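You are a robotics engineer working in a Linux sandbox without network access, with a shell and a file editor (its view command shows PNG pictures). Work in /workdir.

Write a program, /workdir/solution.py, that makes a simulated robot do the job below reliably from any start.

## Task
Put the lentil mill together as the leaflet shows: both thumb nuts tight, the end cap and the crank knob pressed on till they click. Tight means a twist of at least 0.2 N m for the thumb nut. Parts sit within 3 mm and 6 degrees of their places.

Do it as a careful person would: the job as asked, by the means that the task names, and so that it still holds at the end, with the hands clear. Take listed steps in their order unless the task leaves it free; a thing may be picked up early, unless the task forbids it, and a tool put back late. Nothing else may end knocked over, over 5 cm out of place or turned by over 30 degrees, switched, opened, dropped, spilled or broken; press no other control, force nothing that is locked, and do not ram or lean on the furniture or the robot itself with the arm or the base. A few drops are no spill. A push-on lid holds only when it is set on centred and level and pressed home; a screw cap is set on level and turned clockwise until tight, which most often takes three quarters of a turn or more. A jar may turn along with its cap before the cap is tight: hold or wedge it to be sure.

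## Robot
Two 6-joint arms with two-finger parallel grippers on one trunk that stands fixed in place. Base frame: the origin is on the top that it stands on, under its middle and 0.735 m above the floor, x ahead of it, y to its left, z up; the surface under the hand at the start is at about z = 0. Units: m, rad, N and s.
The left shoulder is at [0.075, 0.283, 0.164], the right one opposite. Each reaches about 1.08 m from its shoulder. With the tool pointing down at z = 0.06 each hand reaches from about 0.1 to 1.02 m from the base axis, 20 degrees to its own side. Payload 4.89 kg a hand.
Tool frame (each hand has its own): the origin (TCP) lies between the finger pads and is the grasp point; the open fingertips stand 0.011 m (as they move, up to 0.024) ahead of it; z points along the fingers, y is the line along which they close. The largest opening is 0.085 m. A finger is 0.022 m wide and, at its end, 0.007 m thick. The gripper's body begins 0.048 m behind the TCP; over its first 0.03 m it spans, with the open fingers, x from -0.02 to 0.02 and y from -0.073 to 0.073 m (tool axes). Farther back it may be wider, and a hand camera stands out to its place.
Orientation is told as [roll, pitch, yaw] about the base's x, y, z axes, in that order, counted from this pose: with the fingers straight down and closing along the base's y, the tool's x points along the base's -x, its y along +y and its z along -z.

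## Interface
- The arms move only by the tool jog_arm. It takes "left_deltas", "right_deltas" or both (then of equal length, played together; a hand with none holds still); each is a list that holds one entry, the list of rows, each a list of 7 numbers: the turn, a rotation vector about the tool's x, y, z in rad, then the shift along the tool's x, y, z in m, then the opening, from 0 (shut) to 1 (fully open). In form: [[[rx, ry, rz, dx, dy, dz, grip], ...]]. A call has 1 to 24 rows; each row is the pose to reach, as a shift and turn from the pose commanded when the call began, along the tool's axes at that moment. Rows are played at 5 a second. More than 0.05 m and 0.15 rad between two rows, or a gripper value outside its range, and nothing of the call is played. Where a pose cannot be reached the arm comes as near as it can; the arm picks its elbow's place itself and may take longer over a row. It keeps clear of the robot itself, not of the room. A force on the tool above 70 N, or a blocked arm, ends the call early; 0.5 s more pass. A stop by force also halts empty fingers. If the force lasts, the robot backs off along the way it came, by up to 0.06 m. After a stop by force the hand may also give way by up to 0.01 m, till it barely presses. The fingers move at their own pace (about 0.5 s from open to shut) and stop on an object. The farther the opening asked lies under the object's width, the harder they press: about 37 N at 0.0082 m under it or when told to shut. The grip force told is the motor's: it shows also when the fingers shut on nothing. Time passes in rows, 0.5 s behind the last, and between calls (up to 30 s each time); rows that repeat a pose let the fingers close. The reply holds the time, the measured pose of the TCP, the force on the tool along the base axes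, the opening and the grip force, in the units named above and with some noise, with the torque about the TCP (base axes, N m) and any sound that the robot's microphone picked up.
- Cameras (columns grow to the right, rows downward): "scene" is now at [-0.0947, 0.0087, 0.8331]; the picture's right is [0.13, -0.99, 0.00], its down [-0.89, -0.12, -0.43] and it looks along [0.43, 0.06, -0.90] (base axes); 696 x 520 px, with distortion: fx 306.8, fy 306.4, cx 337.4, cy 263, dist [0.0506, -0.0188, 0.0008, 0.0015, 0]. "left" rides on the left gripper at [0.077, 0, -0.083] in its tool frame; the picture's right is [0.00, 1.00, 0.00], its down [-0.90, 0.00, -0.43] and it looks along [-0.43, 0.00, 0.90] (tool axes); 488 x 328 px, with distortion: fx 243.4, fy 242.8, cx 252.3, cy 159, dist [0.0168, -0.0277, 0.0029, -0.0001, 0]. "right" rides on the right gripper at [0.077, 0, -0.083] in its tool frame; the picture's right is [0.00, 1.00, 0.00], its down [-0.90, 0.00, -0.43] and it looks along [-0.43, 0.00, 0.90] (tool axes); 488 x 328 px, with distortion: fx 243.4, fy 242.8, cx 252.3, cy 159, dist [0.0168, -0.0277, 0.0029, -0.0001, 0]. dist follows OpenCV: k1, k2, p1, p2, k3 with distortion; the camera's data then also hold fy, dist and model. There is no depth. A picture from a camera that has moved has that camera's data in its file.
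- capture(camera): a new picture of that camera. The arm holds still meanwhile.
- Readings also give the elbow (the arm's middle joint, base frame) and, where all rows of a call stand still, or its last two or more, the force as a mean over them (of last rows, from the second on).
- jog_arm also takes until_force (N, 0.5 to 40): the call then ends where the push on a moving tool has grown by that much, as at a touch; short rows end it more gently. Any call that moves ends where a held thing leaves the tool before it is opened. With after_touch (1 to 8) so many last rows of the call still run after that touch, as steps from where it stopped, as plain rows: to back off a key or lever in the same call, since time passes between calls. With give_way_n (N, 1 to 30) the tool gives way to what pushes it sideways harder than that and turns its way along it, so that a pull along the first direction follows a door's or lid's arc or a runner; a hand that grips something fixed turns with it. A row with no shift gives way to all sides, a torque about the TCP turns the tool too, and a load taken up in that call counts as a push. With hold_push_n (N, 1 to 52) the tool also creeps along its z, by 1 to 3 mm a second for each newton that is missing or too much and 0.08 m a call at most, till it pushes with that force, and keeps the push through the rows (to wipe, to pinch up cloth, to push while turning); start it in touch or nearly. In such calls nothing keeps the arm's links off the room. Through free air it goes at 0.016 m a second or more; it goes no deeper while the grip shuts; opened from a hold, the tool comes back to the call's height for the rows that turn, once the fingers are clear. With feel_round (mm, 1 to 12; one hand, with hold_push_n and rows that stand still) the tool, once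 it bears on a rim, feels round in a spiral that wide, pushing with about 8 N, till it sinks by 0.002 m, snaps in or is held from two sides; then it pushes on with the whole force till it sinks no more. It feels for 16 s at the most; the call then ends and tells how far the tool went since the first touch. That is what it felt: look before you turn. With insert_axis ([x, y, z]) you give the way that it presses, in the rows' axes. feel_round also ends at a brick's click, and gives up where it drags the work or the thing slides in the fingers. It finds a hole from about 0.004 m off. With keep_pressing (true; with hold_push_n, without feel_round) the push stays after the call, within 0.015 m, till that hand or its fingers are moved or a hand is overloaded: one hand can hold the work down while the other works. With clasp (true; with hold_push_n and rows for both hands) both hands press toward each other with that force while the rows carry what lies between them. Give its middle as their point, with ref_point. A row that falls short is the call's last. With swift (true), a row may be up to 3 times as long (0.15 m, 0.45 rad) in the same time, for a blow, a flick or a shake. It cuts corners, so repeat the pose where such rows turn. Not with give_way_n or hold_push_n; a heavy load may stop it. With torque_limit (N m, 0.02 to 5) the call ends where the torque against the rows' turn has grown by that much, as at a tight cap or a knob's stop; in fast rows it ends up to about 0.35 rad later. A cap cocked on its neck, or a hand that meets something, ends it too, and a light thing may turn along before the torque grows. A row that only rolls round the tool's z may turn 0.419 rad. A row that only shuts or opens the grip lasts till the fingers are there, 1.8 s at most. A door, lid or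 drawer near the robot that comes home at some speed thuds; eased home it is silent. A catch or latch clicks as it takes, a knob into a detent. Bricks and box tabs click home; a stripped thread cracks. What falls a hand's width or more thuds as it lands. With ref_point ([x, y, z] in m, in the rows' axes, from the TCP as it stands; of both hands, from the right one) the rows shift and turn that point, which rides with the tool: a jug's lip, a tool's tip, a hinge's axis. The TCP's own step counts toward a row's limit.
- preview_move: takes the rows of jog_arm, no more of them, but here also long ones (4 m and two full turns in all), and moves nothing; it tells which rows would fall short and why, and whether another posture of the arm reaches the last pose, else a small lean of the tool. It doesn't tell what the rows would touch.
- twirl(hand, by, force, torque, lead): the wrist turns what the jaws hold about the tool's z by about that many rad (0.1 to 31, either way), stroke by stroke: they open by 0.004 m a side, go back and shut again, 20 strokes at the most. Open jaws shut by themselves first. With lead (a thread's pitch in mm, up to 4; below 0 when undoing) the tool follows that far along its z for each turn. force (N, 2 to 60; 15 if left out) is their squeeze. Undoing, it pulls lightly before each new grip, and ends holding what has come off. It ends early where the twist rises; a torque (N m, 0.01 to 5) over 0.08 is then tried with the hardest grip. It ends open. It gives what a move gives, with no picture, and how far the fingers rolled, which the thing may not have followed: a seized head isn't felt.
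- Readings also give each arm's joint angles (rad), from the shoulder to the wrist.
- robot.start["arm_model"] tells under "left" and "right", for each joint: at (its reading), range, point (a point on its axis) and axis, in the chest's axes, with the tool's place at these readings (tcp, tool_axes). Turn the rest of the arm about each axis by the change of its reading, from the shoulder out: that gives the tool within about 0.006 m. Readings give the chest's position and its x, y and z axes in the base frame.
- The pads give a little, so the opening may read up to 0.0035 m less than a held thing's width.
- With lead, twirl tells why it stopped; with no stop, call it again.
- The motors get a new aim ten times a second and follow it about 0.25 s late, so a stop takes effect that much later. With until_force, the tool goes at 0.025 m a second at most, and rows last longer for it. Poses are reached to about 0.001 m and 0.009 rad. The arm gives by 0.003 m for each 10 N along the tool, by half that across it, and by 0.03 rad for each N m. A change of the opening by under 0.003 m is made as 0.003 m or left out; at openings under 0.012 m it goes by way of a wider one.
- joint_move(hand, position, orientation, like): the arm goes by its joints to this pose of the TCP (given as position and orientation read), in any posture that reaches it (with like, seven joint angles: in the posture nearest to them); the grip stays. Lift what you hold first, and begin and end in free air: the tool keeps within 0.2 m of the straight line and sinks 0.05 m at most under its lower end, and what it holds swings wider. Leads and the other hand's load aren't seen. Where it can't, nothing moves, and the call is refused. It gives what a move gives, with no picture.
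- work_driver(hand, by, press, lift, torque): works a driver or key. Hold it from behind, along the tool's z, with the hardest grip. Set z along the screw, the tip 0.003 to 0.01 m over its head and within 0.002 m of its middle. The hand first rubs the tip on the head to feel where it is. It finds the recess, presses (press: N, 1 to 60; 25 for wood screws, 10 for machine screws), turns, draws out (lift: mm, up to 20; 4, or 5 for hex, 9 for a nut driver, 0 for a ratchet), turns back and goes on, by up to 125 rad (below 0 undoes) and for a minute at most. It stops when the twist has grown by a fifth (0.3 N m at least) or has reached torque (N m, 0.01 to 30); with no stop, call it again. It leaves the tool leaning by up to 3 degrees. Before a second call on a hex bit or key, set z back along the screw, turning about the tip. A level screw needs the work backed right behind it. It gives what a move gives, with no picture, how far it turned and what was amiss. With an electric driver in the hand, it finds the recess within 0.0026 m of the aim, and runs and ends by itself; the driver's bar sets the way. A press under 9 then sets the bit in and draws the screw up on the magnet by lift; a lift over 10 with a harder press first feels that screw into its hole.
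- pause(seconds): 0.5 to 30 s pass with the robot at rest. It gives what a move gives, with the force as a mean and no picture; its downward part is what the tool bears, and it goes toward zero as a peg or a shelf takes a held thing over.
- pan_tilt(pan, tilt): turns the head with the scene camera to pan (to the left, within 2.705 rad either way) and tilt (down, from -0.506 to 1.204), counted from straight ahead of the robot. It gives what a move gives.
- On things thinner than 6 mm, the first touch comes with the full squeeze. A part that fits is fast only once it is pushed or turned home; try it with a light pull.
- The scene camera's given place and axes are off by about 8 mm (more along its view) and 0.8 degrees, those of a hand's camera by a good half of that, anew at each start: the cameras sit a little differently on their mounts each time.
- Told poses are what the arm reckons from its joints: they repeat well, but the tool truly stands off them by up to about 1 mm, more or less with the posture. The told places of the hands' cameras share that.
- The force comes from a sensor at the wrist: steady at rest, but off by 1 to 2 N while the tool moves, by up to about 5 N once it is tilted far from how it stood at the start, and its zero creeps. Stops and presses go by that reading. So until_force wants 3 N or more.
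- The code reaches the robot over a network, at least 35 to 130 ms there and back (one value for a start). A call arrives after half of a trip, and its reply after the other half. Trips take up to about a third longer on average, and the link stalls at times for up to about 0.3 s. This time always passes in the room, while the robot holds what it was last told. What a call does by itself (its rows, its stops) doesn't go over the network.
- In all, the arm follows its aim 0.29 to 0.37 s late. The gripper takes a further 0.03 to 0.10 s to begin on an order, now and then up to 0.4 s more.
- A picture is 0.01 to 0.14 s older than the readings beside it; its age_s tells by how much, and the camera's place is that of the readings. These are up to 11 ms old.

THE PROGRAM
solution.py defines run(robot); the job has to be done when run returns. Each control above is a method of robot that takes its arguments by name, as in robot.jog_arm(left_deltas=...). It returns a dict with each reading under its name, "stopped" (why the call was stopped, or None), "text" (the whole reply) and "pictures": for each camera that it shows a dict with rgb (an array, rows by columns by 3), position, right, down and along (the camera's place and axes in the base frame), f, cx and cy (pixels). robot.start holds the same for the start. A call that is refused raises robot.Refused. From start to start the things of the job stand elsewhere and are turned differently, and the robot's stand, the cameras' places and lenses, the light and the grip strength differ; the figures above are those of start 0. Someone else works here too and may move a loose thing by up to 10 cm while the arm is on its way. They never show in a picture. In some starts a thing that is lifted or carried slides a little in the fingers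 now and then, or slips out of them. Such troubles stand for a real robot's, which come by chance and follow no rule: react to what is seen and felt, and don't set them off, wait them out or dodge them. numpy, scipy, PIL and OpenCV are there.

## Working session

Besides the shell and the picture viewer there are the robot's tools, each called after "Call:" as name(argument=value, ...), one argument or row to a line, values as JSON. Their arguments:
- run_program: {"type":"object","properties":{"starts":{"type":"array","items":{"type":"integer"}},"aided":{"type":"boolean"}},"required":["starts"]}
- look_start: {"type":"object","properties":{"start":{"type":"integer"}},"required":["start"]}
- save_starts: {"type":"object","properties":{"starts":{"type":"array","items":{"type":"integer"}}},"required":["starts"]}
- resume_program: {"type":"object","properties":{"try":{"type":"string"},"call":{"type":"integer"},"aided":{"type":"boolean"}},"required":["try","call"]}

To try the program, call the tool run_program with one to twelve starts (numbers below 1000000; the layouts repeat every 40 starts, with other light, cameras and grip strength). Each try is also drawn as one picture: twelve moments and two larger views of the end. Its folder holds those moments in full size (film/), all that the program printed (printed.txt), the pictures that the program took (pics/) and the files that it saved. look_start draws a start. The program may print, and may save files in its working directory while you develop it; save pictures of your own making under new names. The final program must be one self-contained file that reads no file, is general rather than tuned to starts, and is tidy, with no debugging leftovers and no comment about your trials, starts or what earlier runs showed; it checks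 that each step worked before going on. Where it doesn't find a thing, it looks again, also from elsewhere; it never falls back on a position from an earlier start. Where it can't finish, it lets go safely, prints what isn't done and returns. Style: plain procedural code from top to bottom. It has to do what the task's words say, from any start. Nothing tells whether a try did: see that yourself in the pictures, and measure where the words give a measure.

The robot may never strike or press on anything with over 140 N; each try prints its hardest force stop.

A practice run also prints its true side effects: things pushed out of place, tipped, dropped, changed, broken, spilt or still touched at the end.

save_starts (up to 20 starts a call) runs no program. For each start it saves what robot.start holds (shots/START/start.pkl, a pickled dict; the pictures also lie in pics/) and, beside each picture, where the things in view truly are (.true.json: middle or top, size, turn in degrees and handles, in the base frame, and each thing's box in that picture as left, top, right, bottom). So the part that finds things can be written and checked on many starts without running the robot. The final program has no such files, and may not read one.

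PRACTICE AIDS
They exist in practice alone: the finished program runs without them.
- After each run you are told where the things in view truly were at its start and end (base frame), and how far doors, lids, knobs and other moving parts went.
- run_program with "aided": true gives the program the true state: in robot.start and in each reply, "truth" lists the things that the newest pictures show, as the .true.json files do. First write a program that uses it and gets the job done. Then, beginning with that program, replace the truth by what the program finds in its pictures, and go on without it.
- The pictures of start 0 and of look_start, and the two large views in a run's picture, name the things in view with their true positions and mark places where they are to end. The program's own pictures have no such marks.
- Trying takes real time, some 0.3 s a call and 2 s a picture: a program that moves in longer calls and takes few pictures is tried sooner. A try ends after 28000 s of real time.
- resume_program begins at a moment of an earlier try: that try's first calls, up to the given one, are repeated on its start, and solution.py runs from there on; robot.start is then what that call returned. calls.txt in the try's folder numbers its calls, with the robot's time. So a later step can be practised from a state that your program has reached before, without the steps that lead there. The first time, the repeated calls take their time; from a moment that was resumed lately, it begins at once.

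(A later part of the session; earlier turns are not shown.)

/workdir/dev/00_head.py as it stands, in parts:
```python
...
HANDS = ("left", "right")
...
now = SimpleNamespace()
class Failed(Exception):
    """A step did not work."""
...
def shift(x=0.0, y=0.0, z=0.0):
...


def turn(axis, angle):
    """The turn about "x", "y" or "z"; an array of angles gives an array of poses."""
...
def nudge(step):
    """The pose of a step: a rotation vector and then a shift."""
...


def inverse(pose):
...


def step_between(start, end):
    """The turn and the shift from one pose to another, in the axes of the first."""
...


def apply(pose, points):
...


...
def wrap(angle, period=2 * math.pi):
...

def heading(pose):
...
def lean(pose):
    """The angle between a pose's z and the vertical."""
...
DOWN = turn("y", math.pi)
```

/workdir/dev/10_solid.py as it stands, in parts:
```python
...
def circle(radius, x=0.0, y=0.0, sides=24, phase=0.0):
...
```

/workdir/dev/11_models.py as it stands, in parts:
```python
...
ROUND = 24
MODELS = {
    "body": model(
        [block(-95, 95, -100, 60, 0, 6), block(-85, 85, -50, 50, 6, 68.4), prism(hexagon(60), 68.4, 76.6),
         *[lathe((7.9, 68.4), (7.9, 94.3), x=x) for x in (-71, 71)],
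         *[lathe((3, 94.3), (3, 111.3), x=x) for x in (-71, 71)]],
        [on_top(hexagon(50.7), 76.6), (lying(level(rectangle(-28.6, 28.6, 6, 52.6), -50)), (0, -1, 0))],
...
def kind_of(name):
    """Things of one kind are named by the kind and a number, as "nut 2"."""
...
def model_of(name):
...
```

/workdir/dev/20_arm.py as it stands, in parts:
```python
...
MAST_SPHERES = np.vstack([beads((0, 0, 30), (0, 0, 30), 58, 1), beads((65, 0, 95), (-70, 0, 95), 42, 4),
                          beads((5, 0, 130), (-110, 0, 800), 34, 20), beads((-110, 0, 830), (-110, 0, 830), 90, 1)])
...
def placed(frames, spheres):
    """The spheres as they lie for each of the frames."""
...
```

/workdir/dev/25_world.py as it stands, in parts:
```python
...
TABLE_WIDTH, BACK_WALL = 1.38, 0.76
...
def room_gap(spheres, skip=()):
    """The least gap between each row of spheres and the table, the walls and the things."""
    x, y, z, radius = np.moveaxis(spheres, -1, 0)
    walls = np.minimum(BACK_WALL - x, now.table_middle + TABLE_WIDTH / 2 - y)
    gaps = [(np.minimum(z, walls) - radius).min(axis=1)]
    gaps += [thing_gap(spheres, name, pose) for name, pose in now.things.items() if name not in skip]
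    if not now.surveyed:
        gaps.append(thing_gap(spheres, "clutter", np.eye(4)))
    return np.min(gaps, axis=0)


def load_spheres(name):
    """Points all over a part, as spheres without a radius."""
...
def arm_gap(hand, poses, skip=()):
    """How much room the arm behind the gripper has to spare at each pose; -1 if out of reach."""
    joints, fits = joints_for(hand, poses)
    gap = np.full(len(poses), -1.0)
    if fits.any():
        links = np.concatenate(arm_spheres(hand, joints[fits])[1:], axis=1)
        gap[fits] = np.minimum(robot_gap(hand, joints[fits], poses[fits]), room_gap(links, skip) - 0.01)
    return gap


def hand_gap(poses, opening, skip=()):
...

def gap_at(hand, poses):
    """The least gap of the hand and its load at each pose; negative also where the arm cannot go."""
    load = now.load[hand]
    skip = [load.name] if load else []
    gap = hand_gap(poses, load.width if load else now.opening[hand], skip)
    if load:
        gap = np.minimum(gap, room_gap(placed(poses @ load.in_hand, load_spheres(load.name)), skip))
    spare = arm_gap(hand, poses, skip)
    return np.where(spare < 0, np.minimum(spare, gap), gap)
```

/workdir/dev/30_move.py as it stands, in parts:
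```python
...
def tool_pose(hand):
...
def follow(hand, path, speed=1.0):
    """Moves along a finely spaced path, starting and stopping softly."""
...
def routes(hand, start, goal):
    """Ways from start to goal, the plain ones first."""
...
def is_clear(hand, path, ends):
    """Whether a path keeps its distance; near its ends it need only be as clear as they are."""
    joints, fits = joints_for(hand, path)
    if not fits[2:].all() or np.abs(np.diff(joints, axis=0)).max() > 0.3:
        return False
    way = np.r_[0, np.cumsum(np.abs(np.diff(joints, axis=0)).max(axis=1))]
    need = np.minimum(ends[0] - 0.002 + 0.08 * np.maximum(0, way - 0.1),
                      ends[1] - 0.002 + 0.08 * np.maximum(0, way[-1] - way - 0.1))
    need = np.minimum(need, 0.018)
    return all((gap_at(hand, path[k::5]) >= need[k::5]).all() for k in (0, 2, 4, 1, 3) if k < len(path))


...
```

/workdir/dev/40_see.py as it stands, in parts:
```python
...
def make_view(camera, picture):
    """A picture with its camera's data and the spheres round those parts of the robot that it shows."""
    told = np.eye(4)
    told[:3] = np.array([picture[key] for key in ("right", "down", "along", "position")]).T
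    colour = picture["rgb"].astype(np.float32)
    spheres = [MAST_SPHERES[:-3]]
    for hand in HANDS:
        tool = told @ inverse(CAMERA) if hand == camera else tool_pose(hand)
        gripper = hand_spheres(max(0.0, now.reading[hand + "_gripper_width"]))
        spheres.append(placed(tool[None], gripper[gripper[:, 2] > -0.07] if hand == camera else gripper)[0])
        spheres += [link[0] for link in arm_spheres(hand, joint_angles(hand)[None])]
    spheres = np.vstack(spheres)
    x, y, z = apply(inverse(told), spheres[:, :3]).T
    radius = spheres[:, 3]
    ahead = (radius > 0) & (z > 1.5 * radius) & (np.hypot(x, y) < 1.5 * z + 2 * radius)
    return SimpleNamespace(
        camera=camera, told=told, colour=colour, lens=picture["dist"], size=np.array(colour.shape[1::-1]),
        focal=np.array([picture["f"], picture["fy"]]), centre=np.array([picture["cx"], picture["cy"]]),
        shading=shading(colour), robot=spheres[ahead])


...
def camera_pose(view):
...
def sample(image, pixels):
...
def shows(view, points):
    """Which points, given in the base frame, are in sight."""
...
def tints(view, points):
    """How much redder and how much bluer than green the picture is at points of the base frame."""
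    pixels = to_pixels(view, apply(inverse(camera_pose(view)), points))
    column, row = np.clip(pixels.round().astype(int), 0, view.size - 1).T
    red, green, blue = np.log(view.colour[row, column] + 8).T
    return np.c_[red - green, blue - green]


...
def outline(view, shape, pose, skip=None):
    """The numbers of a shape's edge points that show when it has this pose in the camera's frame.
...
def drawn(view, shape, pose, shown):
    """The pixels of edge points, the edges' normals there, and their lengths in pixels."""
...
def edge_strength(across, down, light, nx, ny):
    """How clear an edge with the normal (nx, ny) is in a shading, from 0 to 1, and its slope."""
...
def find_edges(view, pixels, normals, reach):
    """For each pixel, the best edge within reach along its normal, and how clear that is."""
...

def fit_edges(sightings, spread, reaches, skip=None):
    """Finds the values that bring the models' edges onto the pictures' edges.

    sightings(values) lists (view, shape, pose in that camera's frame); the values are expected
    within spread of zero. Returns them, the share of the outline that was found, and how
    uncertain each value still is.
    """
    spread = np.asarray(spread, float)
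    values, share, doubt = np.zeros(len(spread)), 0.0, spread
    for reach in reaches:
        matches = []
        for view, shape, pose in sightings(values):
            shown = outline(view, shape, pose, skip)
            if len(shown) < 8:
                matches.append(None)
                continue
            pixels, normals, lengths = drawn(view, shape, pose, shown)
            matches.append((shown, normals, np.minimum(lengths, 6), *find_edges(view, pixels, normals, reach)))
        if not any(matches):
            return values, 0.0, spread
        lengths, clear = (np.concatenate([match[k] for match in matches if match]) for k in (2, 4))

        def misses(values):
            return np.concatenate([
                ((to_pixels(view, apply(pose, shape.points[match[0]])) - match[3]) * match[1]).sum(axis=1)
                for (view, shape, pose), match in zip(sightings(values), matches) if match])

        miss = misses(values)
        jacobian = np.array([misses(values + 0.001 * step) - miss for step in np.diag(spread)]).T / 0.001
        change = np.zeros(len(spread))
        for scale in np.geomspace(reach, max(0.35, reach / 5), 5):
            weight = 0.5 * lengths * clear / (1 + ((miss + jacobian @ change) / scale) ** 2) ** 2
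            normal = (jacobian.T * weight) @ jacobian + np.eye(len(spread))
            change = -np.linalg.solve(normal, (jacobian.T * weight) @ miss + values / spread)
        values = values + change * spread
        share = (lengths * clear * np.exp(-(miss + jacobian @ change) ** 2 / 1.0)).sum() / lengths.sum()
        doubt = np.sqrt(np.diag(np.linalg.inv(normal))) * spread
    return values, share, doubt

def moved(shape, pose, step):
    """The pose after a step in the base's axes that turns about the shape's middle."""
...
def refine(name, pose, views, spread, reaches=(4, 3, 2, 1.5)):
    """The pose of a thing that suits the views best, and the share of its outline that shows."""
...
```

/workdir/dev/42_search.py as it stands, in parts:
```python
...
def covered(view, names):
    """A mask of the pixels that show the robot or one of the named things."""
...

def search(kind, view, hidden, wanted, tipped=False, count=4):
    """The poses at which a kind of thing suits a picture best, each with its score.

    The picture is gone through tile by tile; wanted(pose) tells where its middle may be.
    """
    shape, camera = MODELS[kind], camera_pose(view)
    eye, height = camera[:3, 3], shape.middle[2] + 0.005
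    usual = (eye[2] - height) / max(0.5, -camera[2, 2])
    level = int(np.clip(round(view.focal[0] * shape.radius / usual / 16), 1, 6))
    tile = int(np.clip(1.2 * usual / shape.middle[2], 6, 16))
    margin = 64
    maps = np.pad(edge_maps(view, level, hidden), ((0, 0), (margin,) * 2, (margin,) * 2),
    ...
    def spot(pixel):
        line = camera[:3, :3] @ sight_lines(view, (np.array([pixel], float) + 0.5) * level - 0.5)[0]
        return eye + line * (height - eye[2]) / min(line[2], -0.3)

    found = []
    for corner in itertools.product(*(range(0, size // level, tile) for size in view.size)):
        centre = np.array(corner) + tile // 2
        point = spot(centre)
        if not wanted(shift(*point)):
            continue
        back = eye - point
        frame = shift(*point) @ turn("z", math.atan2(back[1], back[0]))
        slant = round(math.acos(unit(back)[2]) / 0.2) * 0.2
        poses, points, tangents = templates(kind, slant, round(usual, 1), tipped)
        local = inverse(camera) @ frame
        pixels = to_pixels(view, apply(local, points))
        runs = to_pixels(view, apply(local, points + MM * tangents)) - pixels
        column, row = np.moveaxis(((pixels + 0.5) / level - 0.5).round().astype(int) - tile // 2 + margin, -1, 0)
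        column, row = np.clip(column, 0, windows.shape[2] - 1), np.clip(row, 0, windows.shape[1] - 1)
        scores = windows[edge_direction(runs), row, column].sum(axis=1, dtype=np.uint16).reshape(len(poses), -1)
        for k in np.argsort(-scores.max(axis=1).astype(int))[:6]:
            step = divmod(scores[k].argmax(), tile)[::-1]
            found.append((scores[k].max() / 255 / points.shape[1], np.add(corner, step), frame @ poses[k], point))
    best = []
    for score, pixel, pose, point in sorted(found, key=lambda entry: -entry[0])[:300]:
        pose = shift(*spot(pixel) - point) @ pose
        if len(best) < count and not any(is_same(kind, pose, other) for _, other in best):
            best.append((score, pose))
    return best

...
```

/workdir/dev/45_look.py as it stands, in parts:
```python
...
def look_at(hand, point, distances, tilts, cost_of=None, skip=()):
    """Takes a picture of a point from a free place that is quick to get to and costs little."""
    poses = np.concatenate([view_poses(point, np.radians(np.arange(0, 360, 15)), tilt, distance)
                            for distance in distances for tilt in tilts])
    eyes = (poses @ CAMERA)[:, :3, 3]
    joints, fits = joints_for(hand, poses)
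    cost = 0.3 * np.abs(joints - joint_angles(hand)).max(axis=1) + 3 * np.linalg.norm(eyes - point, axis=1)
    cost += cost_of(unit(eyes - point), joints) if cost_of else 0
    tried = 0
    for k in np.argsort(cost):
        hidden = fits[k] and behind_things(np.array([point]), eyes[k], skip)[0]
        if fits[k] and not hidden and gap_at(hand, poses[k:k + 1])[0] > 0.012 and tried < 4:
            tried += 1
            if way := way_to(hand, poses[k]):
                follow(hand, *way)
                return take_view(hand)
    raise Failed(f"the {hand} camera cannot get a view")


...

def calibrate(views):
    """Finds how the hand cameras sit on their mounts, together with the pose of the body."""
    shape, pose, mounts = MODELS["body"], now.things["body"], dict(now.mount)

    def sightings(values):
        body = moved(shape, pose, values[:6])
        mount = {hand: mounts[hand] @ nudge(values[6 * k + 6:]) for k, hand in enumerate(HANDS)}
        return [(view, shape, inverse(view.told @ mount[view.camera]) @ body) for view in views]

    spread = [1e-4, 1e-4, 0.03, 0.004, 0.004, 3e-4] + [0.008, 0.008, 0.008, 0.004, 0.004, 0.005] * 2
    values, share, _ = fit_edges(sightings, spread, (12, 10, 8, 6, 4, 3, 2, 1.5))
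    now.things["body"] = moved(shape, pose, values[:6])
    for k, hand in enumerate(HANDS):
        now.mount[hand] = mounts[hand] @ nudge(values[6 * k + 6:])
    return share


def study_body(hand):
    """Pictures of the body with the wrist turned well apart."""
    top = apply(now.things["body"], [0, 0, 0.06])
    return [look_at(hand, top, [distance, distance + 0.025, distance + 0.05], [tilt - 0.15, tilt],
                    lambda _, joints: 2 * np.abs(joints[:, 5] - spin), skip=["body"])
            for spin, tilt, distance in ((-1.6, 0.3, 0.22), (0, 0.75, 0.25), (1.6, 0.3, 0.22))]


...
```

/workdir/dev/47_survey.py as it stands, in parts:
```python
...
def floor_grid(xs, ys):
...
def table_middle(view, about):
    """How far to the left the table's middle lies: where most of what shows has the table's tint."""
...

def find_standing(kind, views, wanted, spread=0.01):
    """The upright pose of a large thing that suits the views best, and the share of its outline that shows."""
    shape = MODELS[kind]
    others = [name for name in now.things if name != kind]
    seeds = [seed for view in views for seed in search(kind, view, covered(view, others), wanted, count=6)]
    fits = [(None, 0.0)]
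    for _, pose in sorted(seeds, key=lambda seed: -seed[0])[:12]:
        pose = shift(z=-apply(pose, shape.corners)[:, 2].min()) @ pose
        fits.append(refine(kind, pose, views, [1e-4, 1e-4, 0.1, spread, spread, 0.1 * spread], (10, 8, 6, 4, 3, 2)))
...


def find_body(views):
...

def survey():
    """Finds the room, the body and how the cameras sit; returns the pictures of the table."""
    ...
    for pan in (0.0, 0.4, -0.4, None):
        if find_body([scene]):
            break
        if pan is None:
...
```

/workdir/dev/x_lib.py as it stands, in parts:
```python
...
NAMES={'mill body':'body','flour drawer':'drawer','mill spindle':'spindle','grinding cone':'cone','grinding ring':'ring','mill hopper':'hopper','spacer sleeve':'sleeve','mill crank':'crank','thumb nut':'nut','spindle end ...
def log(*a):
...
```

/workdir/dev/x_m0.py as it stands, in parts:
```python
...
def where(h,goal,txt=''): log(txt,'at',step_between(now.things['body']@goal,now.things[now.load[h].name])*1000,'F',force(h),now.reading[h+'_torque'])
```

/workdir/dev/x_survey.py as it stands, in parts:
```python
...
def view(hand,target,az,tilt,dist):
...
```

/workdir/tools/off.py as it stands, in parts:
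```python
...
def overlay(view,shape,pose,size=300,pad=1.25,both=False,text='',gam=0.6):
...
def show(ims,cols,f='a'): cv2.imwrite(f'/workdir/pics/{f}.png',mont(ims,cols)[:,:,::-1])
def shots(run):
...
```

```bash
cd /workdir
python3 - <<'EOF'
s=open('dev/25_world.py').read()
old=s[s.index('def gap_at'):]
new='''def gaps_at(hand, poses):
    """For each pose, the least gap of the hand with its load, and the room that the arm has to spare."""
    load = now.load[hand]
    skip = [load.name] if load else []
    gap = hand_gap(poses, load.width if load else now.opening[hand], skip)
    if load:
        gap = np.minimum(gap, room_gap(placed(poses @ load.in_hand, load_spheres(load.name)), skip))
    return np.c_[gap, arm_gap(hand, poses, skip)]


def is_free(hand, pose, gap=0.012):
    return (gaps_at(hand, pose[None]) > [gap, 0.002]).all()


'''
s=s.replace(old,new)
s=s.replace("room_gap(links, skip) - 0.01)","room_gap(links, skip) - 0.015)").replace("now.table_middle + TABLE_WIDTH / 2 - y","now.table_middle + TABLE_WIDTH / 2 + 0.01 - y")
open('dev/25_world.py','w').write(s)
s=open('dev/30_move.py').read()
old=s[s.index('    way = np.r_[0, np.cumsum(np.abs(np.diff(joints'):]
new='''    way = np.r_[0, np.cumsum(np.abs(np.diff(joints, axis=0)).max(axis=1))][:, None]
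    need = np.minimum(ends[0] + 0.08 * np.maximum(0, way - 0.1), ends[1] + 0.08 * np.maximum(0, way[-1] - way - 0.1))
    need = np.minimum(need - 0.002, [0.018, 0.0])
    return all((gaps_at(hand, path[k::5]) >= need[k::5]).all() for k in (0, 2, 4, 1, 3) if k < len(path))


def way_to(hand, goal):
    """A path to the pose that touches nothing, or None."""
    start = tool_pose(hand)
    ends = gaps_at(hand, np.array([start, goal]))
    ends[0, 1] = max(ends[0, 1], -0.03)
    if ends[1].min() < 0:
        return None
    return next((path for path in routes(hand, start, goal) if is_clear(hand, path, ends)), None)


def travel(hand, *goals):
    """Takes the hand to the first of the poses to which there is a clear way."""
    for goal in goals:
        if (path := way_to(hand, goal)) is not None:
            return follow(hand, path, 0.8 if now.load[hand] else 1.0)
    raise Failed(f"there is no clear way for the {hand} arm")


def park(hand):
    """Takes an arm out to its own side, clear of the mill."""
    side = 1 if hand == "left" else -1
    places = [shift(0.42, now.table_middle + side * out, 0.33) @ DOWN for out in (0.45, 0.41, 0.37, 0.33, 0.29)]
    travel(hand, *[place for place in places if (gaps_at(hand, place[None]) > 0.012).all()])


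'''
s=s.replace(old,new)
open('dev/30_move.py','w').write(s)
s=open('dev/45_look.py').read()
s=s.replace("gap_at(hand, poses[k:k + 1])[0] > 0.012","is_free(hand, poses[k])").replace('''            if way := way_to(hand, poses[k]):
                follow(hand, *way)''','''            if (path := way_to(hand, poses[k])) is not None:
                follow(hand, path)''')
old=s[s.index('def calibrate'):s.index('def study_body')]
new='''def calibrate(views):
    """Finds how the cameras sit on their mounts, together with the pose of the body."""
    shape, pose, mounts = MODELS["body"], now.things["body"], dict(now.mount)

    def mounted(values):
        return {camera: mount @ nudge(values[6 * k + 6:]) for k, (camera, mount) in enumerate(mounts.items())}

    def sightings(values):
        body, mount = moved(shape, pose, values[:6]), mounted(values)
        return [(view, shape, inverse(view.told @ mount[view.camera]) @ body) for view in views]

    errors = {camera: np.array([0.008, 0.008, 0.008, 0.004, 0.004, 0.005]) * (1 if camera in HANDS else 1.6)
              for camera in mounts}
    spread = np.concatenate([[1e-4, 1e-4, 0.03, 0.004, 0.004, 3e-4], *errors.values()])
    values, share, _ = fit_edges(sightings, spread, (12, 10, 8, 6, 4, 3, 2, 1.5))
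    now.things["body"], now.mount = moved(shape, pose, values[:6]), mounted(values)
    return share


'''
s=s.replace(old,new)
open('dev/45_look.py','w').write(s)
EOF
cat > tools/det.py <<'EOF'
exec(open('/workdir/tools/off.py').read())
import os
def survey_data(run):
    n=int(run.split('start')[1]); S=shots(run); now.mount={c:np.eye(4) for c in('left','right','scene')}; now.load={h:None for h in HANDS}
    now.things=dict(S[0]['things']); now.seated=[]; V=[]; TR.clear(); now.views={}
    for s in S[:15]:
        now.reading=s['reading']; v=make_view(s['cam'],s['pic']); v.tag=s['tag']; V.append(v)
        for t in s.get('truth') or []:
            if 'size' in t: TR[(t['name'],)+tuple(np.round(t['centre'][:2],2))]=t
            elif t['name']=='napkin': now.true_middle=t['centre'][1]+0.594
    now.table_middle=table_middle(V[0],now.things['body'][1,3])
    return V
def err(kind,P):
    c=apply(P,MODELS[kind].middle); ts=[t for t in TR.values() if NAMES[t['name']]==kind]
    if not ts: return 999,999,999
    t=min(ts,key=lambda t:np.linalg.norm(t['centre']-c)); tl=math.degrees(lean(P))
    if MODELS[kind].reversible: tl=min(tl,180-tl); t={**t,'tilt':min(t['tilt'],180-t['tilt'])}
    return round(np.linalg.norm((t['centre']-c)[:2 if kind=='board' else 3])*1000),round(tl-t['tilt']),round(wrap(math.degrees(heading(P))-t['yaw'],360/MODELS[kind].symmetry)) if MODELS[kind].symmetry<ROUND and t['tilt']<30 else 0
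RUNS=['024_start%d'%n for n in (0,1,2,3,7,10,14,17,29,30)]
EOF
cat > tools/t12.py <<'EOF'
exec(open('/workdir/tools/det.py').read())
for run in RUNS[int(sys.argv[1])::2]:
    V=survey_data(run); t0=time.time(); log=lambda *a:0; m0=now.table_middle
    H=[v for v in V[1:] if v.tag=='body']
    e0=err('body',now.things['body']); find_body(H); e1=err('body',now.things['body'])
    sh=calibrate([v for v in V if shows(v,apply(now.things['body'],[0,0,.07]))[0]])
    m1=table_middle(V[0],now.things['body'][1,3]); now.table_middle=m1
    print(run,e0,e1,err('body',now.things['body']),'%.2f'%sh,'mid %.0f %.0f'%((m0-now.true_middle)*1000,(m1-now.true_middle)*1000),end=' ')
    P,s=find_standing('leaflet',V,lambda p:0.55<p[0,3]<0.72 and abs(p[1,3]-m1)<0.25); now.things['leaflet']=P; print('leaflet %.2f'%s,err('leaflet',P),end=' ')
    for k,side in ((1,1),(2,-1)):
        P,s=find_standing('board',V,lambda p:0.2<p[0,3]<0.5 and 0.15<side*(p[1,3]-m1)<0.5); now.things['board %d'%k]=P; print('board %.2f'%s,err('board',P),end=' ')
    print('%.0fs'%(time.time()-t0),flush=True)
    pickle.dump((now.things,now.mount,now.table_middle),open(f'/workdir/runs/{run}/room.pkl','wb'))
EOF
cat > tools/two.sh <<'EOF'
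#!/bin/bash
export OMP_NUM_THREADS=1 OPENBLAS_NUM_THREADS=1; cd /workdir; f=$1; shift
python3 $f 0 "$@" > /tmp/a.txt 2>&1 & python3 $f 1 "$@" > /tmp/b.txt 2>&1; wait; cat /tmp/a.txt /tmp/b.txt
EOF
chmod +x tools/two.sh; tools/two.sh tools/t12.py
```

```text
024_start0 (21, 0, 0) (21, 0, 0) (20, 0, -3) 0.19 mid 30 20 Traceback (most recent call last):
  File "/workdir/tools/t12.py", line 9, in <module>
    P,s=find_standing('leaflet',V,lambda p:0.55<p[0,3]<0.72 and abs(p[1,3]-m1)<0.25); now.things['leaflet']=P; print('leaflet %.2f'%s,err('leaflet',P),end=' ')
        ~~~~~~~~~~~~~^^^^^^^^^^^^^^^^^^^^^^^^^^^^^^^^^^^^^^^^^^^^^^^^^^^^^^^^^^^^^^^
  File "/workdir/dev/47_survey.py", line 24, in find_standing
    seeds = [seed for view in views for seed in search(kind, view, covered(view, others), wanted, count=6)]
                                                ~~~~~~^^^^^^^^^^^^^^^^^^^^^^^^^^^^^^^^^^^^^^^^^^^^^^^^^^^^
  File "/workdir/dev/42_search.py", line 107, in search
    poses, points, tangents = templates(kind, slant, round(usual, 1), tipped)
                              ~~~~~~~~~^^^^^^^^^^^^^^^^^^^^^^^^^^^^^^^^^^^^^^
  File "/workdir/dev/42_search.py", line 73, in templates
    chosen = np.searchsorted(lengths, (np.arange(48) + 0.5) / 48 * lengths[-1])
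                                                                   ~~~~~~~^^^^
IndexError: index -1 is out of bounds for axis 0 with size 0
024_start1 (5, 0, -1) (5, 0, -1) (1, 0, 0) 0.67 mid -5 -5 Traceback (most recent call last):
  File "/workdir/tools/t12.py", line 9, in <module>
    P,s=find_standing('leaflet',V,lambda p:0.55<p[0,3]<0.72 and abs(p[1,3]-m1)<0.25); now.things['leaflet']=P; print('leaflet %.2f'%s,err('leaflet',P),end=' ')
        ~~~~~~~~~~~~~^^^^^^^^^^^^^^^^^^^^^^^^^^^^^^^^^^^^^^^^^^^^^^^^^^^^^^^^^^^^^^^
  File "/workdir/dev/47_survey.py", line 24, in find_standing
    seeds = [seed for view in views for seed in search(kind, view, covered(view, others), wanted, count=6)]
                                                ~~~~~~^^^^^^^^^^^^^^^^^^^^^^^^^^^^^^^^^^^^^^^^^^^^^^^^^^^^
  File "/workdir/dev/42_search.py", line 107, in search
    poses, points, tangents = templates(kind, slant, round(usual, 1), tipped)
                              ~~~~~~~~~^^^^^^^^^^^^^^^^^^^^^^^^^^^^^^^^^^^^^^
  File "/workdir/dev/42_search.py", line 73, in templates
    chosen = np.searchsorted(lengths, (np.arange(48) + 0.5) / 48 * lengths[-1])
                                                                   ~~~~~~~^^^^
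IndexError: index -1 is out of bounds for axis 0 with size 0
```

```bash
cd /workdir && python3 - <<'EOF'
s=open('dev/47_survey.py').read()
old=s[s.index('def find_standing'):s.index('def survey(')]
new='''def find_standing(name, scene, wanted):
    """The upright pose of a large thing that suits the scene picture best, and the share of its outline that shows."""
    hidden = covered(scene, [other for other in now.things if other != name])
    fits = [(None, 0.0)]
    for _, pose in search(kind_of(name), scene, hidden, wanted, count=10):
        pose = shift(z=-apply(pose, model_of(name).corners)[:, 2].min()) @ pose
        fits.append(refine(name, pose, [scene], [1e-4, 1e-4, 0.1, 0.015, 0.015, 0.002], (8, 6, 4, 3, 2)))
    return max(fits, key=lambda fit: fit[1])


def home_in(name, pose, views, doubt):
    """Refines the pose of an upright thing that may be off by doubt, from several starting points."""
    return max((refine(name, shift(x, y) @ pose, views, [1e-4, 1e-4, 0.05, doubt, doubt, 3e-4], (12, 9, 6, 4, 3))
                for x, y in [(0, 0), *circle(doubt, sides=6)]), key=lambda fit: fit[1])


def find_body(scene):
    pose, share = find_standing("body", scene, lambda pose: 0.1 < pose[0, 3] < 0.55 and abs(pose[1, 3]) < 0.5)
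    log("body", share)
    if share > 0.35:
        now.things["body"] = pose
    return share > 0.35


'''
s=s.replace(old,new).replace("find_body([scene])","find_body(scene)")
open('dev/47_survey.py','w').write(s)
s=open('dev/42_search.py').read()
s=s.replace('''        for k in np.argsort(-scores.max(axis=1).astype(int))[:6]:
            step =''','''        for k in [k for k in np.argsort(-scores.max(axis=1).astype(int)) if suits(frame @ poses[k])][:6]:
            step =''').replace("wanted, tipped=False, count=4):","wanted, suits=lambda pose: True, tipped=False, count=4):")
open('dev/42_search.py','w').write(s)
s=open('dev/47_survey.py').read()
s=s.replace("def find_standing(name, scene, wanted):","def find_standing(name, scene, *limits):").replace("hidden, wanted, count=10","hidden, *limits, count=10")
open('dev/47_survey.py','w').write(s)
EOF
cat > tools/t12.py <<'EOF'
exec(open('/workdir/tools/det.py').read())
for run in RUNS[int(sys.argv[1])::2]:
    V=survey_data(run); t0=time.time(); log=lambda *a:0; m0=now.table_middle
    find_body(V[0]); H=[v for v in V if shows(v,apply(now.things['body'],[0,0,.07]))[0]]
    e0=err('body',now.things['body']); now.things['body'],s1=home_in('body',now.things['body'],H[1:],0.014); e1=err('body',now.things['body'])
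    sh=calibrate(H)
    m1=table_middle(V[0],now.things['body'][1,3]); now.table_middle=m1
    print(run[9:],e0,e1,err('body',now.things['body']),'%.2f %.2f'%(s1,sh),'mid %.0f %.0f'%((m0-now.true_middle)*1000,(m1-now.true_middle)*1000),end=' ')
    P,s=find_standing('leaflet',V[0],lambda p:0.55<p[0,3]<0.72 and abs(p[1,3]-m1)<0.25,lambda p:p[0,1]>0.95); e=err('leaflet',P); P,s2=home_in('leaflet',P,V[1:],0.012);  now.things['leaflet']=P; print('leaflet %.2f %.2f'%(s,s2),e,err('leaflet',P),end=' ')
    for k,side in ((1,1),(2,-1)):
        P,s=find_standing('board %d'%k,V[0],lambda p:0.2<p[0,3]<0.5 and 0.15<side*(p[1,3]-m1)<0.5); e=err('board',P); P,s2=home_in('board %d'%k,P,V[1:],0.01); now.things['board %d'%k]=P; print('board %.2f %.2f'%(s,s2),e,err('board',P),end=' ')
    print('%.0fs'%(time.time()-t0),flush=True)
    pickle.dump((now.things,now.mount,now.table_middle),open(f'/workdir/runs/{run}/room.pkl','wb'))
EOF
tools/two.sh tools/t12.py | sed 's/, /,/g'
```

```text
0 (21,0,0) (1,0,0) (1,0,0) 0.34 0.68 mid 30 -5 leaflet 0.75 0.57 (16,0,-1) (4,0,0) board 0.57 0.47 (2,0,-1) (0,0,0) board 0.52 0.57 (2,0,0) (1,0,0) 24s
2 (7,0,-1) (4,0,-1) (1,0,0) 0.29 0.69 mid -20 -10 leaflet 0.74 0.65 (15,0,0) (4,0,-1) board 0.55 0.48 (20,0,-90) (21,0,-90) board 0.70 0.54 (2,0,0) (2,0,0) 21s
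7 (17,0,0) (2,0,0) (0,0,0) 0.20 0.65 mid -20 -10 leaflet 0.70 0.56 (15,0,0) (3,0,0) board 0.57 0.40 (1,0,0) (1,0,0) board 0.61 0.57 (2,0,0) (1,0,0) 17s
14 (3,0,0) (6,0,1) (1,0,0) 0.26 0.69 mid 5 -5 leaflet 0.72 0.69 (14,0,-1) (2,0,0) board 0.43 0.19 (288,0,-82) (282,0,-76) board 0.59 0.53 (6,0,0) (1,0,0) 20s
29 (9,0,-1) (8,0,0) (1,0,0) 0.26 0.68 mid -25 -5 leaflet 0.69 0.73 (16,0,0) (5,0,0) board 0.70 0.57 (3,0,-1) (0,0,0) board 0.55 0.60 (2,0,0) (2,0,0) 16s
1 (4,0,-1) (3,0,0) (1,0,0) 0.30 0.67 mid -5 -5 leaflet 0.58 0.70 (11,0,1) (4,0,0) board 0.69 0.58 (1,0,0) (1,0,0) board 0.61 0.53 (2,0,0) (2,0,0) 24s
3 (11,0,0) (4,0,0) (1,0,0) 0.33 0.71 mid -20 -15 leaflet 0.56 0.68 (9,0,2) (4,0,0) board 0.59 0.54 (1,0,0) (1,0,0) board 0.53 0.52 (15,0,-1) (2,0,0) 21s
10 (30,0,-1) (14,0,0) (3,0,1) 0.16 0.39 mid -30 -5 leaflet 0.34 0.18 (181,0,0) (174,0,1) board 0.61 0.33 (3,0,0) (2,0,0) board 0.64 0.33 (2,0,0) (2,0,0) 17s
17 (9,0,0) (5,0,0) (2,0,0) 0.35 0.66 mid -10 -10 leaflet 0.19 0.19 (227,0,0) (238,0,-1) board 0.67 0.56 (1,0,0) (1,0,0) board 0.33 0.12 (256,0,-20) (255,0,-24) 16s
30 (14,0,1) (4,0,1) (1,0,0) 0.24 0.71 mid -20 -0 leaflet 0.53 0.67 (11,0,1) (4,0,0) board 0.73 0.57 (3,0,0) (1,0,0) board 0.55 0.54 (2,0,0) (1,0,0) 19s
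```

```bash
cd /workdir && cat > tools/t13.py <<'EOF'
exec(open('/workdir/tools/det.py').read())
ims=[]
for n in (10,17,14):
    V=survey_data('024_start%d'%n); im=V[0].colour.astype('u1').copy(); im[covered(V[0],[])]//=2; ims.append(cv2.resize(im,(560,420)))
show(ims,3)
EOF
python3 tools/t13.py
```

```text
(no output)
```

View /workdir/pics/a.png

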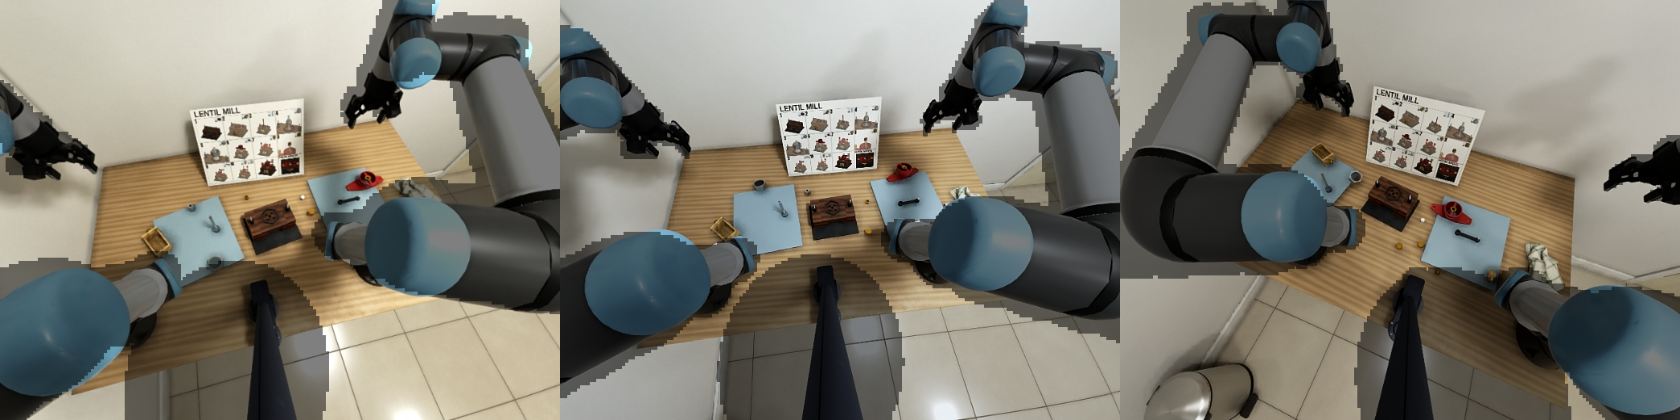

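```bash
cd /workdir && python3 - <<'EOF'
s=open('dev/40_see.py').read()
s=s.replace('''def fit_edges(''','''def find_outline(view, pixels, normals, reach):
    """The pixels all moved alike, within reach, to where their edges are clearest, and how clear that is."""
    steps = np.stack(np.meshgrid(*[np.arange(-reach, reach + 1, 1.5)] * 2), axis=-1).reshape(-1, 2)
    some = slice(None, None, 1 + len(pixels) // 120)
    shadings = (sample(image, pixels[some, None] + steps) for image in view.shading)
    clear = edge_strength(*shadings, *normals[some].T[..., None, None])[0].mean(axis=0)
    return pixels + steps[clear.argmax()], np.full(len(pixels), clear.max())


def fit_edges(''')
s=s.replace('''            matches.append((shown, normals, np.minimum(lengths, 6), *find_edges(view, pixels, normals, reach)))''','''            found = (find_outline if reach > 8 else find_edges)(view, pixels, normals, reach)
            matches.append((shown, normals, np.minimum(lengths, 6), *found))''')
s=s.replace("np.geomspace(reach, max(0.35, reach / 5), 5)","np.geomspace(reach, np.clip(reach / 5, 0.35, 3), 5)")
s=s.replace("spheres = [MAST_SPHERES[:-3]]","spheres = [MAST_SPHERES[:-8]]")
s=s.replace('''    column, row = np.clip(pixels.round().astype(int), 0, view.size - 1).T
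    red, green, blue = np.log(view.colour[row, column] + 8).T''','''    column, row = np.clip(pixels.round().astype(int), 0, view.size - 1).T
    red, green, blue = np.log(cv2.blur(view.colour, (3, 3))[row, column] + 8).T''')
open('dev/40_see.py','w').write(s)
s=open('dev/45_look.py').read()
s=s.replace("values, share, _ = fit_edges(sightings, spread, (12, 10, 8, 6, 4, 3, 2, 1.5))","values, share, _ = fit_edges(sightings, spread, (45, 20, 6, 4, 3, 2, 1.5))").replace("[1e-4, 1e-4, 0.03, 0.004, 0.004, 3e-4]","[1e-4, 1e-4, 0.03, 0.02, 0.02, 3e-4]")
open('dev/45_look.py','w').write(s)
s=open('dev/47_survey.py').read()
old=s[s.index('def find_standing'):s.index('def survey(')]
new='''def find_body(scene):
    """Looks for the body in a picture of the scene camera and tells whether it is there."""
    fits = [(None, 0.0)]
    for _, pose in search("body", scene, covered(scene, []), lambda point: 0.1 < point[0] < 0.55, count=10):
        pose = shift(z=-pose[2, 3]) @ pose
        fits.append(refine("body", pose, [scene], [1e-4, 1e-4, 0.1, 0.015, 0.015, 0.002], (8, 6, 4, 3, 2)))
    pose, share = max(fits, key=lambda fit: fit[1])
    log("body", share)
    if share > 0.35:
        now.things["body"] = pose
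    return share > 0.35


def table_tint(views):
    """The tint of the bare table in one camera's views: the commonest one among the warm ones."""
    points = floor_grid(np.arange(0, 0.72, 0.01), now.table_middle + np.arange(-0.66, 0.66, 0.01))
    found = np.vstack([tints(view, points[shows(view, points)]) for view in views])
    warmth = found @ [1, -1]
    return np.median(found[warmth > np.percentile(warmth, 55)], axis=0)


def find_footprints(views):
    """Finds the leaflet and the two boards: rectangles where no picture shows the bare table."""
    pitch = 0.004
    xs, ys = np.arange(0, 0.76, pitch), now.table_middle + np.arange(-0.68, 0.68, pitch)
    points = floor_grid(xs, ys)
    paleness = np.full(len(points), np.nan)
    for view in views:
        seen = shows(view, points)
        paleness[seen] = np.fmin(paleness[seen], (tints(view, points[seen]) - now.tint[view.camera]) @ [-1, 1])
    paleness = np.nan_to_num(np.clip(paleness / 0.3 - 1, -1, 1)).reshape(len(ys), -1).astype(np.float32)
    x, y, _ = (points - [0, now.table_middle, 0]).T.reshape(3, len(ys), -1)
    around = floor_grid(*[np.arange(-65, 66) * pitch] * 2)
    for name, place, turns in (("leaflet", (x > 0.55) & (np.abs(y) < 0.25), range(-110, -69, 2)),
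                               ("board 1", y > 0.15, range(0, 180, 2)), ("board 2", y < -0.15, range(0, 180, 2))):
        shape, fits = model_of(name), []
        for angle in np.radians(turns):
            outside = (np.abs(apply(turn("z", -angle), around)) - shape.bounds[0][1])[:, :2].max(axis=1)
            kernel = np.where(outside < -0.016, 0.2, -np.sign(outside) * (outside < 0.016)).reshape(131, 131)
            scores = np.where(place, cv2.filter2D(paleness, -1, kernel, borderType=cv2.BORDER_CONSTANT), -np.inf)
            fits.append((scores.max(), shift(*points[scores.argmax()]) @ turn("z", angle) @ shift(*-shape.middle[:2])))
        pose = max(fits, key=lambda fit: fit[0])[1]
        now.things[name], share = refine(name, pose, views, [1e-4, 1e-4, 0.05, 0.01, 0.01, 3e-4], (8, 6, 4, 3, 2))
        log(name, share)


'''
s=s.replace(old,new)
open('dev/47_survey.py','w').write(s)
s=open('dev/42_search.py').read()
s=s.replace("wanted(shift(*point))","wanted(point)").replace("wanted(pose) tells","wanted(point) tells").replace(" suits=lambda pose: True,","").replace("[k for k in np.argsort(-scores.max(axis=1).astype(int)) if suits(frame @ poses[k])][:6]","np.argsort(-scores.max(axis=1).astype(int))[:6]")
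open('dev/42_search.py','w').write(s)
EOF
cat > tools/t12.py <<'EOF'
exec(open('/workdir/tools/det.py').read())
for run in RUNS[int(sys.argv[1])::2]:
    V=survey_data(run); t0=time.time(); L={}; log=lambda *a:L.update({a[0]:a[1]}); m0=now.table_middle
    find_body(V[0]); H=[v for v in V if shows(v,apply(now.things['body'],[0,0,.07]))[0]]
    e0=err('body',now.things['body'])
    sh=calibrate(H)
    m1=table_middle(V[0],now.things['body'][1,3]); now.table_middle=m1
    print(run[9:],e0,err('body',now.things['body']),'%.2f'%(sh),'mid %.0f %.0f'%((m0-now.true_middle)*1000,(m1-now.true_middle)*1000),end=' ')
    now.tint={c:table_tint([v for v in V if v.camera==c]) for c in now.mount}; find_footprints(V)
    for n in('leaflet','board 1','board 2'): print('%.2f'%L[n],err(kind_of(n),now.things[n]),end=' ')
    print(*now.tint.values(),'%.0fs'%(time.time()-t0),flush=True)
    pickle.dump((now.things,now.mount,now.table_middle,now.tint),open(f'/workdir/runs/{run}/room.pkl','wb'))
EOF
tools/two.sh tools/t12.py | sed 's/, /,/g'
```

```text
0 (21,0,0) (1,0,0) 0.68 mid 30 -0 0.56 (3,0,0) 0.47 (0,0,0) 0.56 (1,0,0) [ 0.3  -0.46] [ 0.31 -0.46] [ 0.29 -0.47] 23s
2 (7,0,-1) (0,0,0) 0.70 mid -15 -10 0.54 (3,0,-1) 0.56 (0,0,0) 0.55 (2,0,0) [ 0.26 -0.44] [ 0.21 -0.42] [ 0.27 -0.47] 20s
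7 (17,0,0) (1,0,0) 0.65 mid -20 -10 0.47 (3,0,0) 0.41 (0,0,0) 0.58 (1,0,0) [ 0.11 -0.29] [ 0.18 -0.34] [ 0.2  -0.35] 27s
14 (3,0,0) (2,0,0) 0.51 mid 5 -5 0.10 (109,0,18) 0.41 (0,0,0) 0.29 (7,0,1) [ 0.25 -0.4 ] [ 0.24 -0.39] [ 0.25 -0.42] 26s
29 (9,0,-1) (0,0,0) 0.68 mid -25 -10 0.64 (3,0,0) 0.59 (0,0,0) 0.60 (1,0,0) [ 0.23 -0.37] [ 0.21 -0.34] [ 0.25 -0.38] 19s
1 (4,0,-1) (1,0,0) 0.67 mid -0 -10 0.55 (3,0,0) 0.58 (2,0,0) 0.53 (1,0,0) [ 0.3 -0.4] [ 0.27 -0.38] [ 0.28 -0.4 ] 23s
3 (11,0,0) (0,0,0) 0.71 mid -25 -15 0.57 (3,0,0) 0.54 (1,0,0) 0.52 (2,0,0) [ 0.23 -0.43] [ 0.31 -0.46] [ 0.28 -0.49] 21s
10 (30,0,-1) (2,0,0) 0.65 mid -30 -10 0.13 (49,0,7) 0.52 (1,0,0) 0.53 (1,0,0) [ 0.25 -0.43] [ 0.25 -0.4 ] [ 0.24 -0.43] 27s
17 (9,0,0) (1,0,0) 0.68 mid -10 -10 0.32 (18,0,-1) 0.60 (0,0,0) 0.55 (1,0,0) [ 0.23 -0.36] [ 0.24 -0.37] [ 0.21 -0.36] 25s
30 (14,0,1) (0,0,0) 0.72 mid -20 -0 0.56 (2,0,0) 0.57 (0,0,0) 0.54 (1,0,0) [ 0.22 -0.33] [ 0.23 -0.32] [ 0.23 -0.37] 20s
```

```bash
cd /workdir && cat > tools/t13.py <<'EOF'
exec(open('/workdir/tools/det.py').read())
ims=[]
for n in (10,17,14):
    V=survey_data('024_start%d'%n); now.things,now.mount,now.table_middle,now.tint=pickle.load(open(f'/workdir/runs/024_start{n}/room.pkl','rb'))
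    xs, ys = np.arange(0, 0.76, .004), now.table_middle + np.arange(-0.68, 0.68, .004)
    points = floor_grid(xs, ys); paleness = np.full(len(points), np.nan)
    for view in V:
        seen = shows(view, points)
        paleness[seen] = np.fmin(paleness[seen], (tints(view, points[seen]) - now.tint[view.camera]) @ [-1, 1])
    p = np.nan_to_num(np.clip(paleness / 0.3 - 1, -1, 1)).reshape(len(ys), -1).T[::-1,::-1]
    ims.append(cv2.resize(np.dstack([(p*127+128).astype('u1')]*3),None,fx=1.5,fy=1.5))
    if n==14:
        print([(v.camera[0],round(refine('body',now.things['body'],[v],[1e-6]*6,(1.5,))[1],2)) for v in V],[step_between(np.eye(4),m)*1000 for m in now.mount.values()])
show(ims,3)
EOF
python3 tools/t13.py
```

```text
[('s', 0.69), ('r', 0.19), ('r', 0.12), ('r', 0.27), ('r', 0.38), ('r', 0.14), ('r', 0.29), ('r', 0.17), ('l', 0.0), ('l', 0.0), ('l', 0.66), ('l', 0.72), ('l', 0.68), ('l', 0.7), ('l', 0.71)] [array([-11.59,  -9.66,   3.54,   6.18,   0.9 ,   0.57]), array([15.11, 14.49, -3.54, -0.13,  3.72,  2.33]), array([-1.39,  1.9 , -4.86,  0.13, -0.51, -8.79])]
```

View /workdir/pics/a.png

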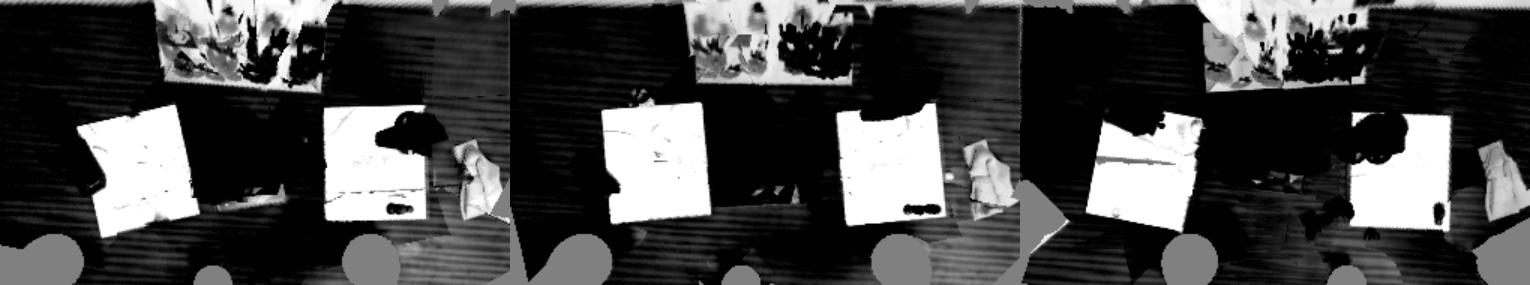

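```bash
cd /workdir && cat > tools/t13.py <<'EOF'
exec(open('/workdir/tools/det.py').read())
V=survey_data('024_start14'); now.things,now.mount,now.table_middle,now.tint=pickle.load(open(f'/workdir/runs/024_start14/room.pkl','rb'))
B=now.things['body']
for m in (now.mount['right'],np.eye(4)):
  now.mount['right']=m
  for v in V[1:8]:
    C=inverse(camera_pose(v))@B; sh=outline(v,MODELS['body'],C); px,nr,l=drawn(v,MODELS['body'],C,sh); f,c=find_outline(v,px,nr,30); print(len(sh),(f-px)[0],round(c[0],2),end=' | ')
  print()
show([overlay(v,MODELS['body'],B,400) for v in V[3:7]],4)
EOF
python3 tools/t13.py
```

```text
126 [12.   1.5] 0.56 | 91 [7.5 6. ] 0.83 | 144 [-1.5  1.5] 0.8 | 1013 [1.5 0. ] 0.65 | 628 [-7.5  0. ] 0.47 | 956 [0. 3.] 0.53 | 610 [ 0.  -7.5] 0.44 | 
97 [6. 3.] 0.7 | 100 [4.5 9. ] 0.86 | 165 [-6.  3.] 0.72 | 1014 [-3.   1.5] 0.61 | 650 [-12.   -1.5] 0.43 | 955 [-4.5 -6. ] 0.54 | 608 [-4.5 -7.5] 0.48 | 
```

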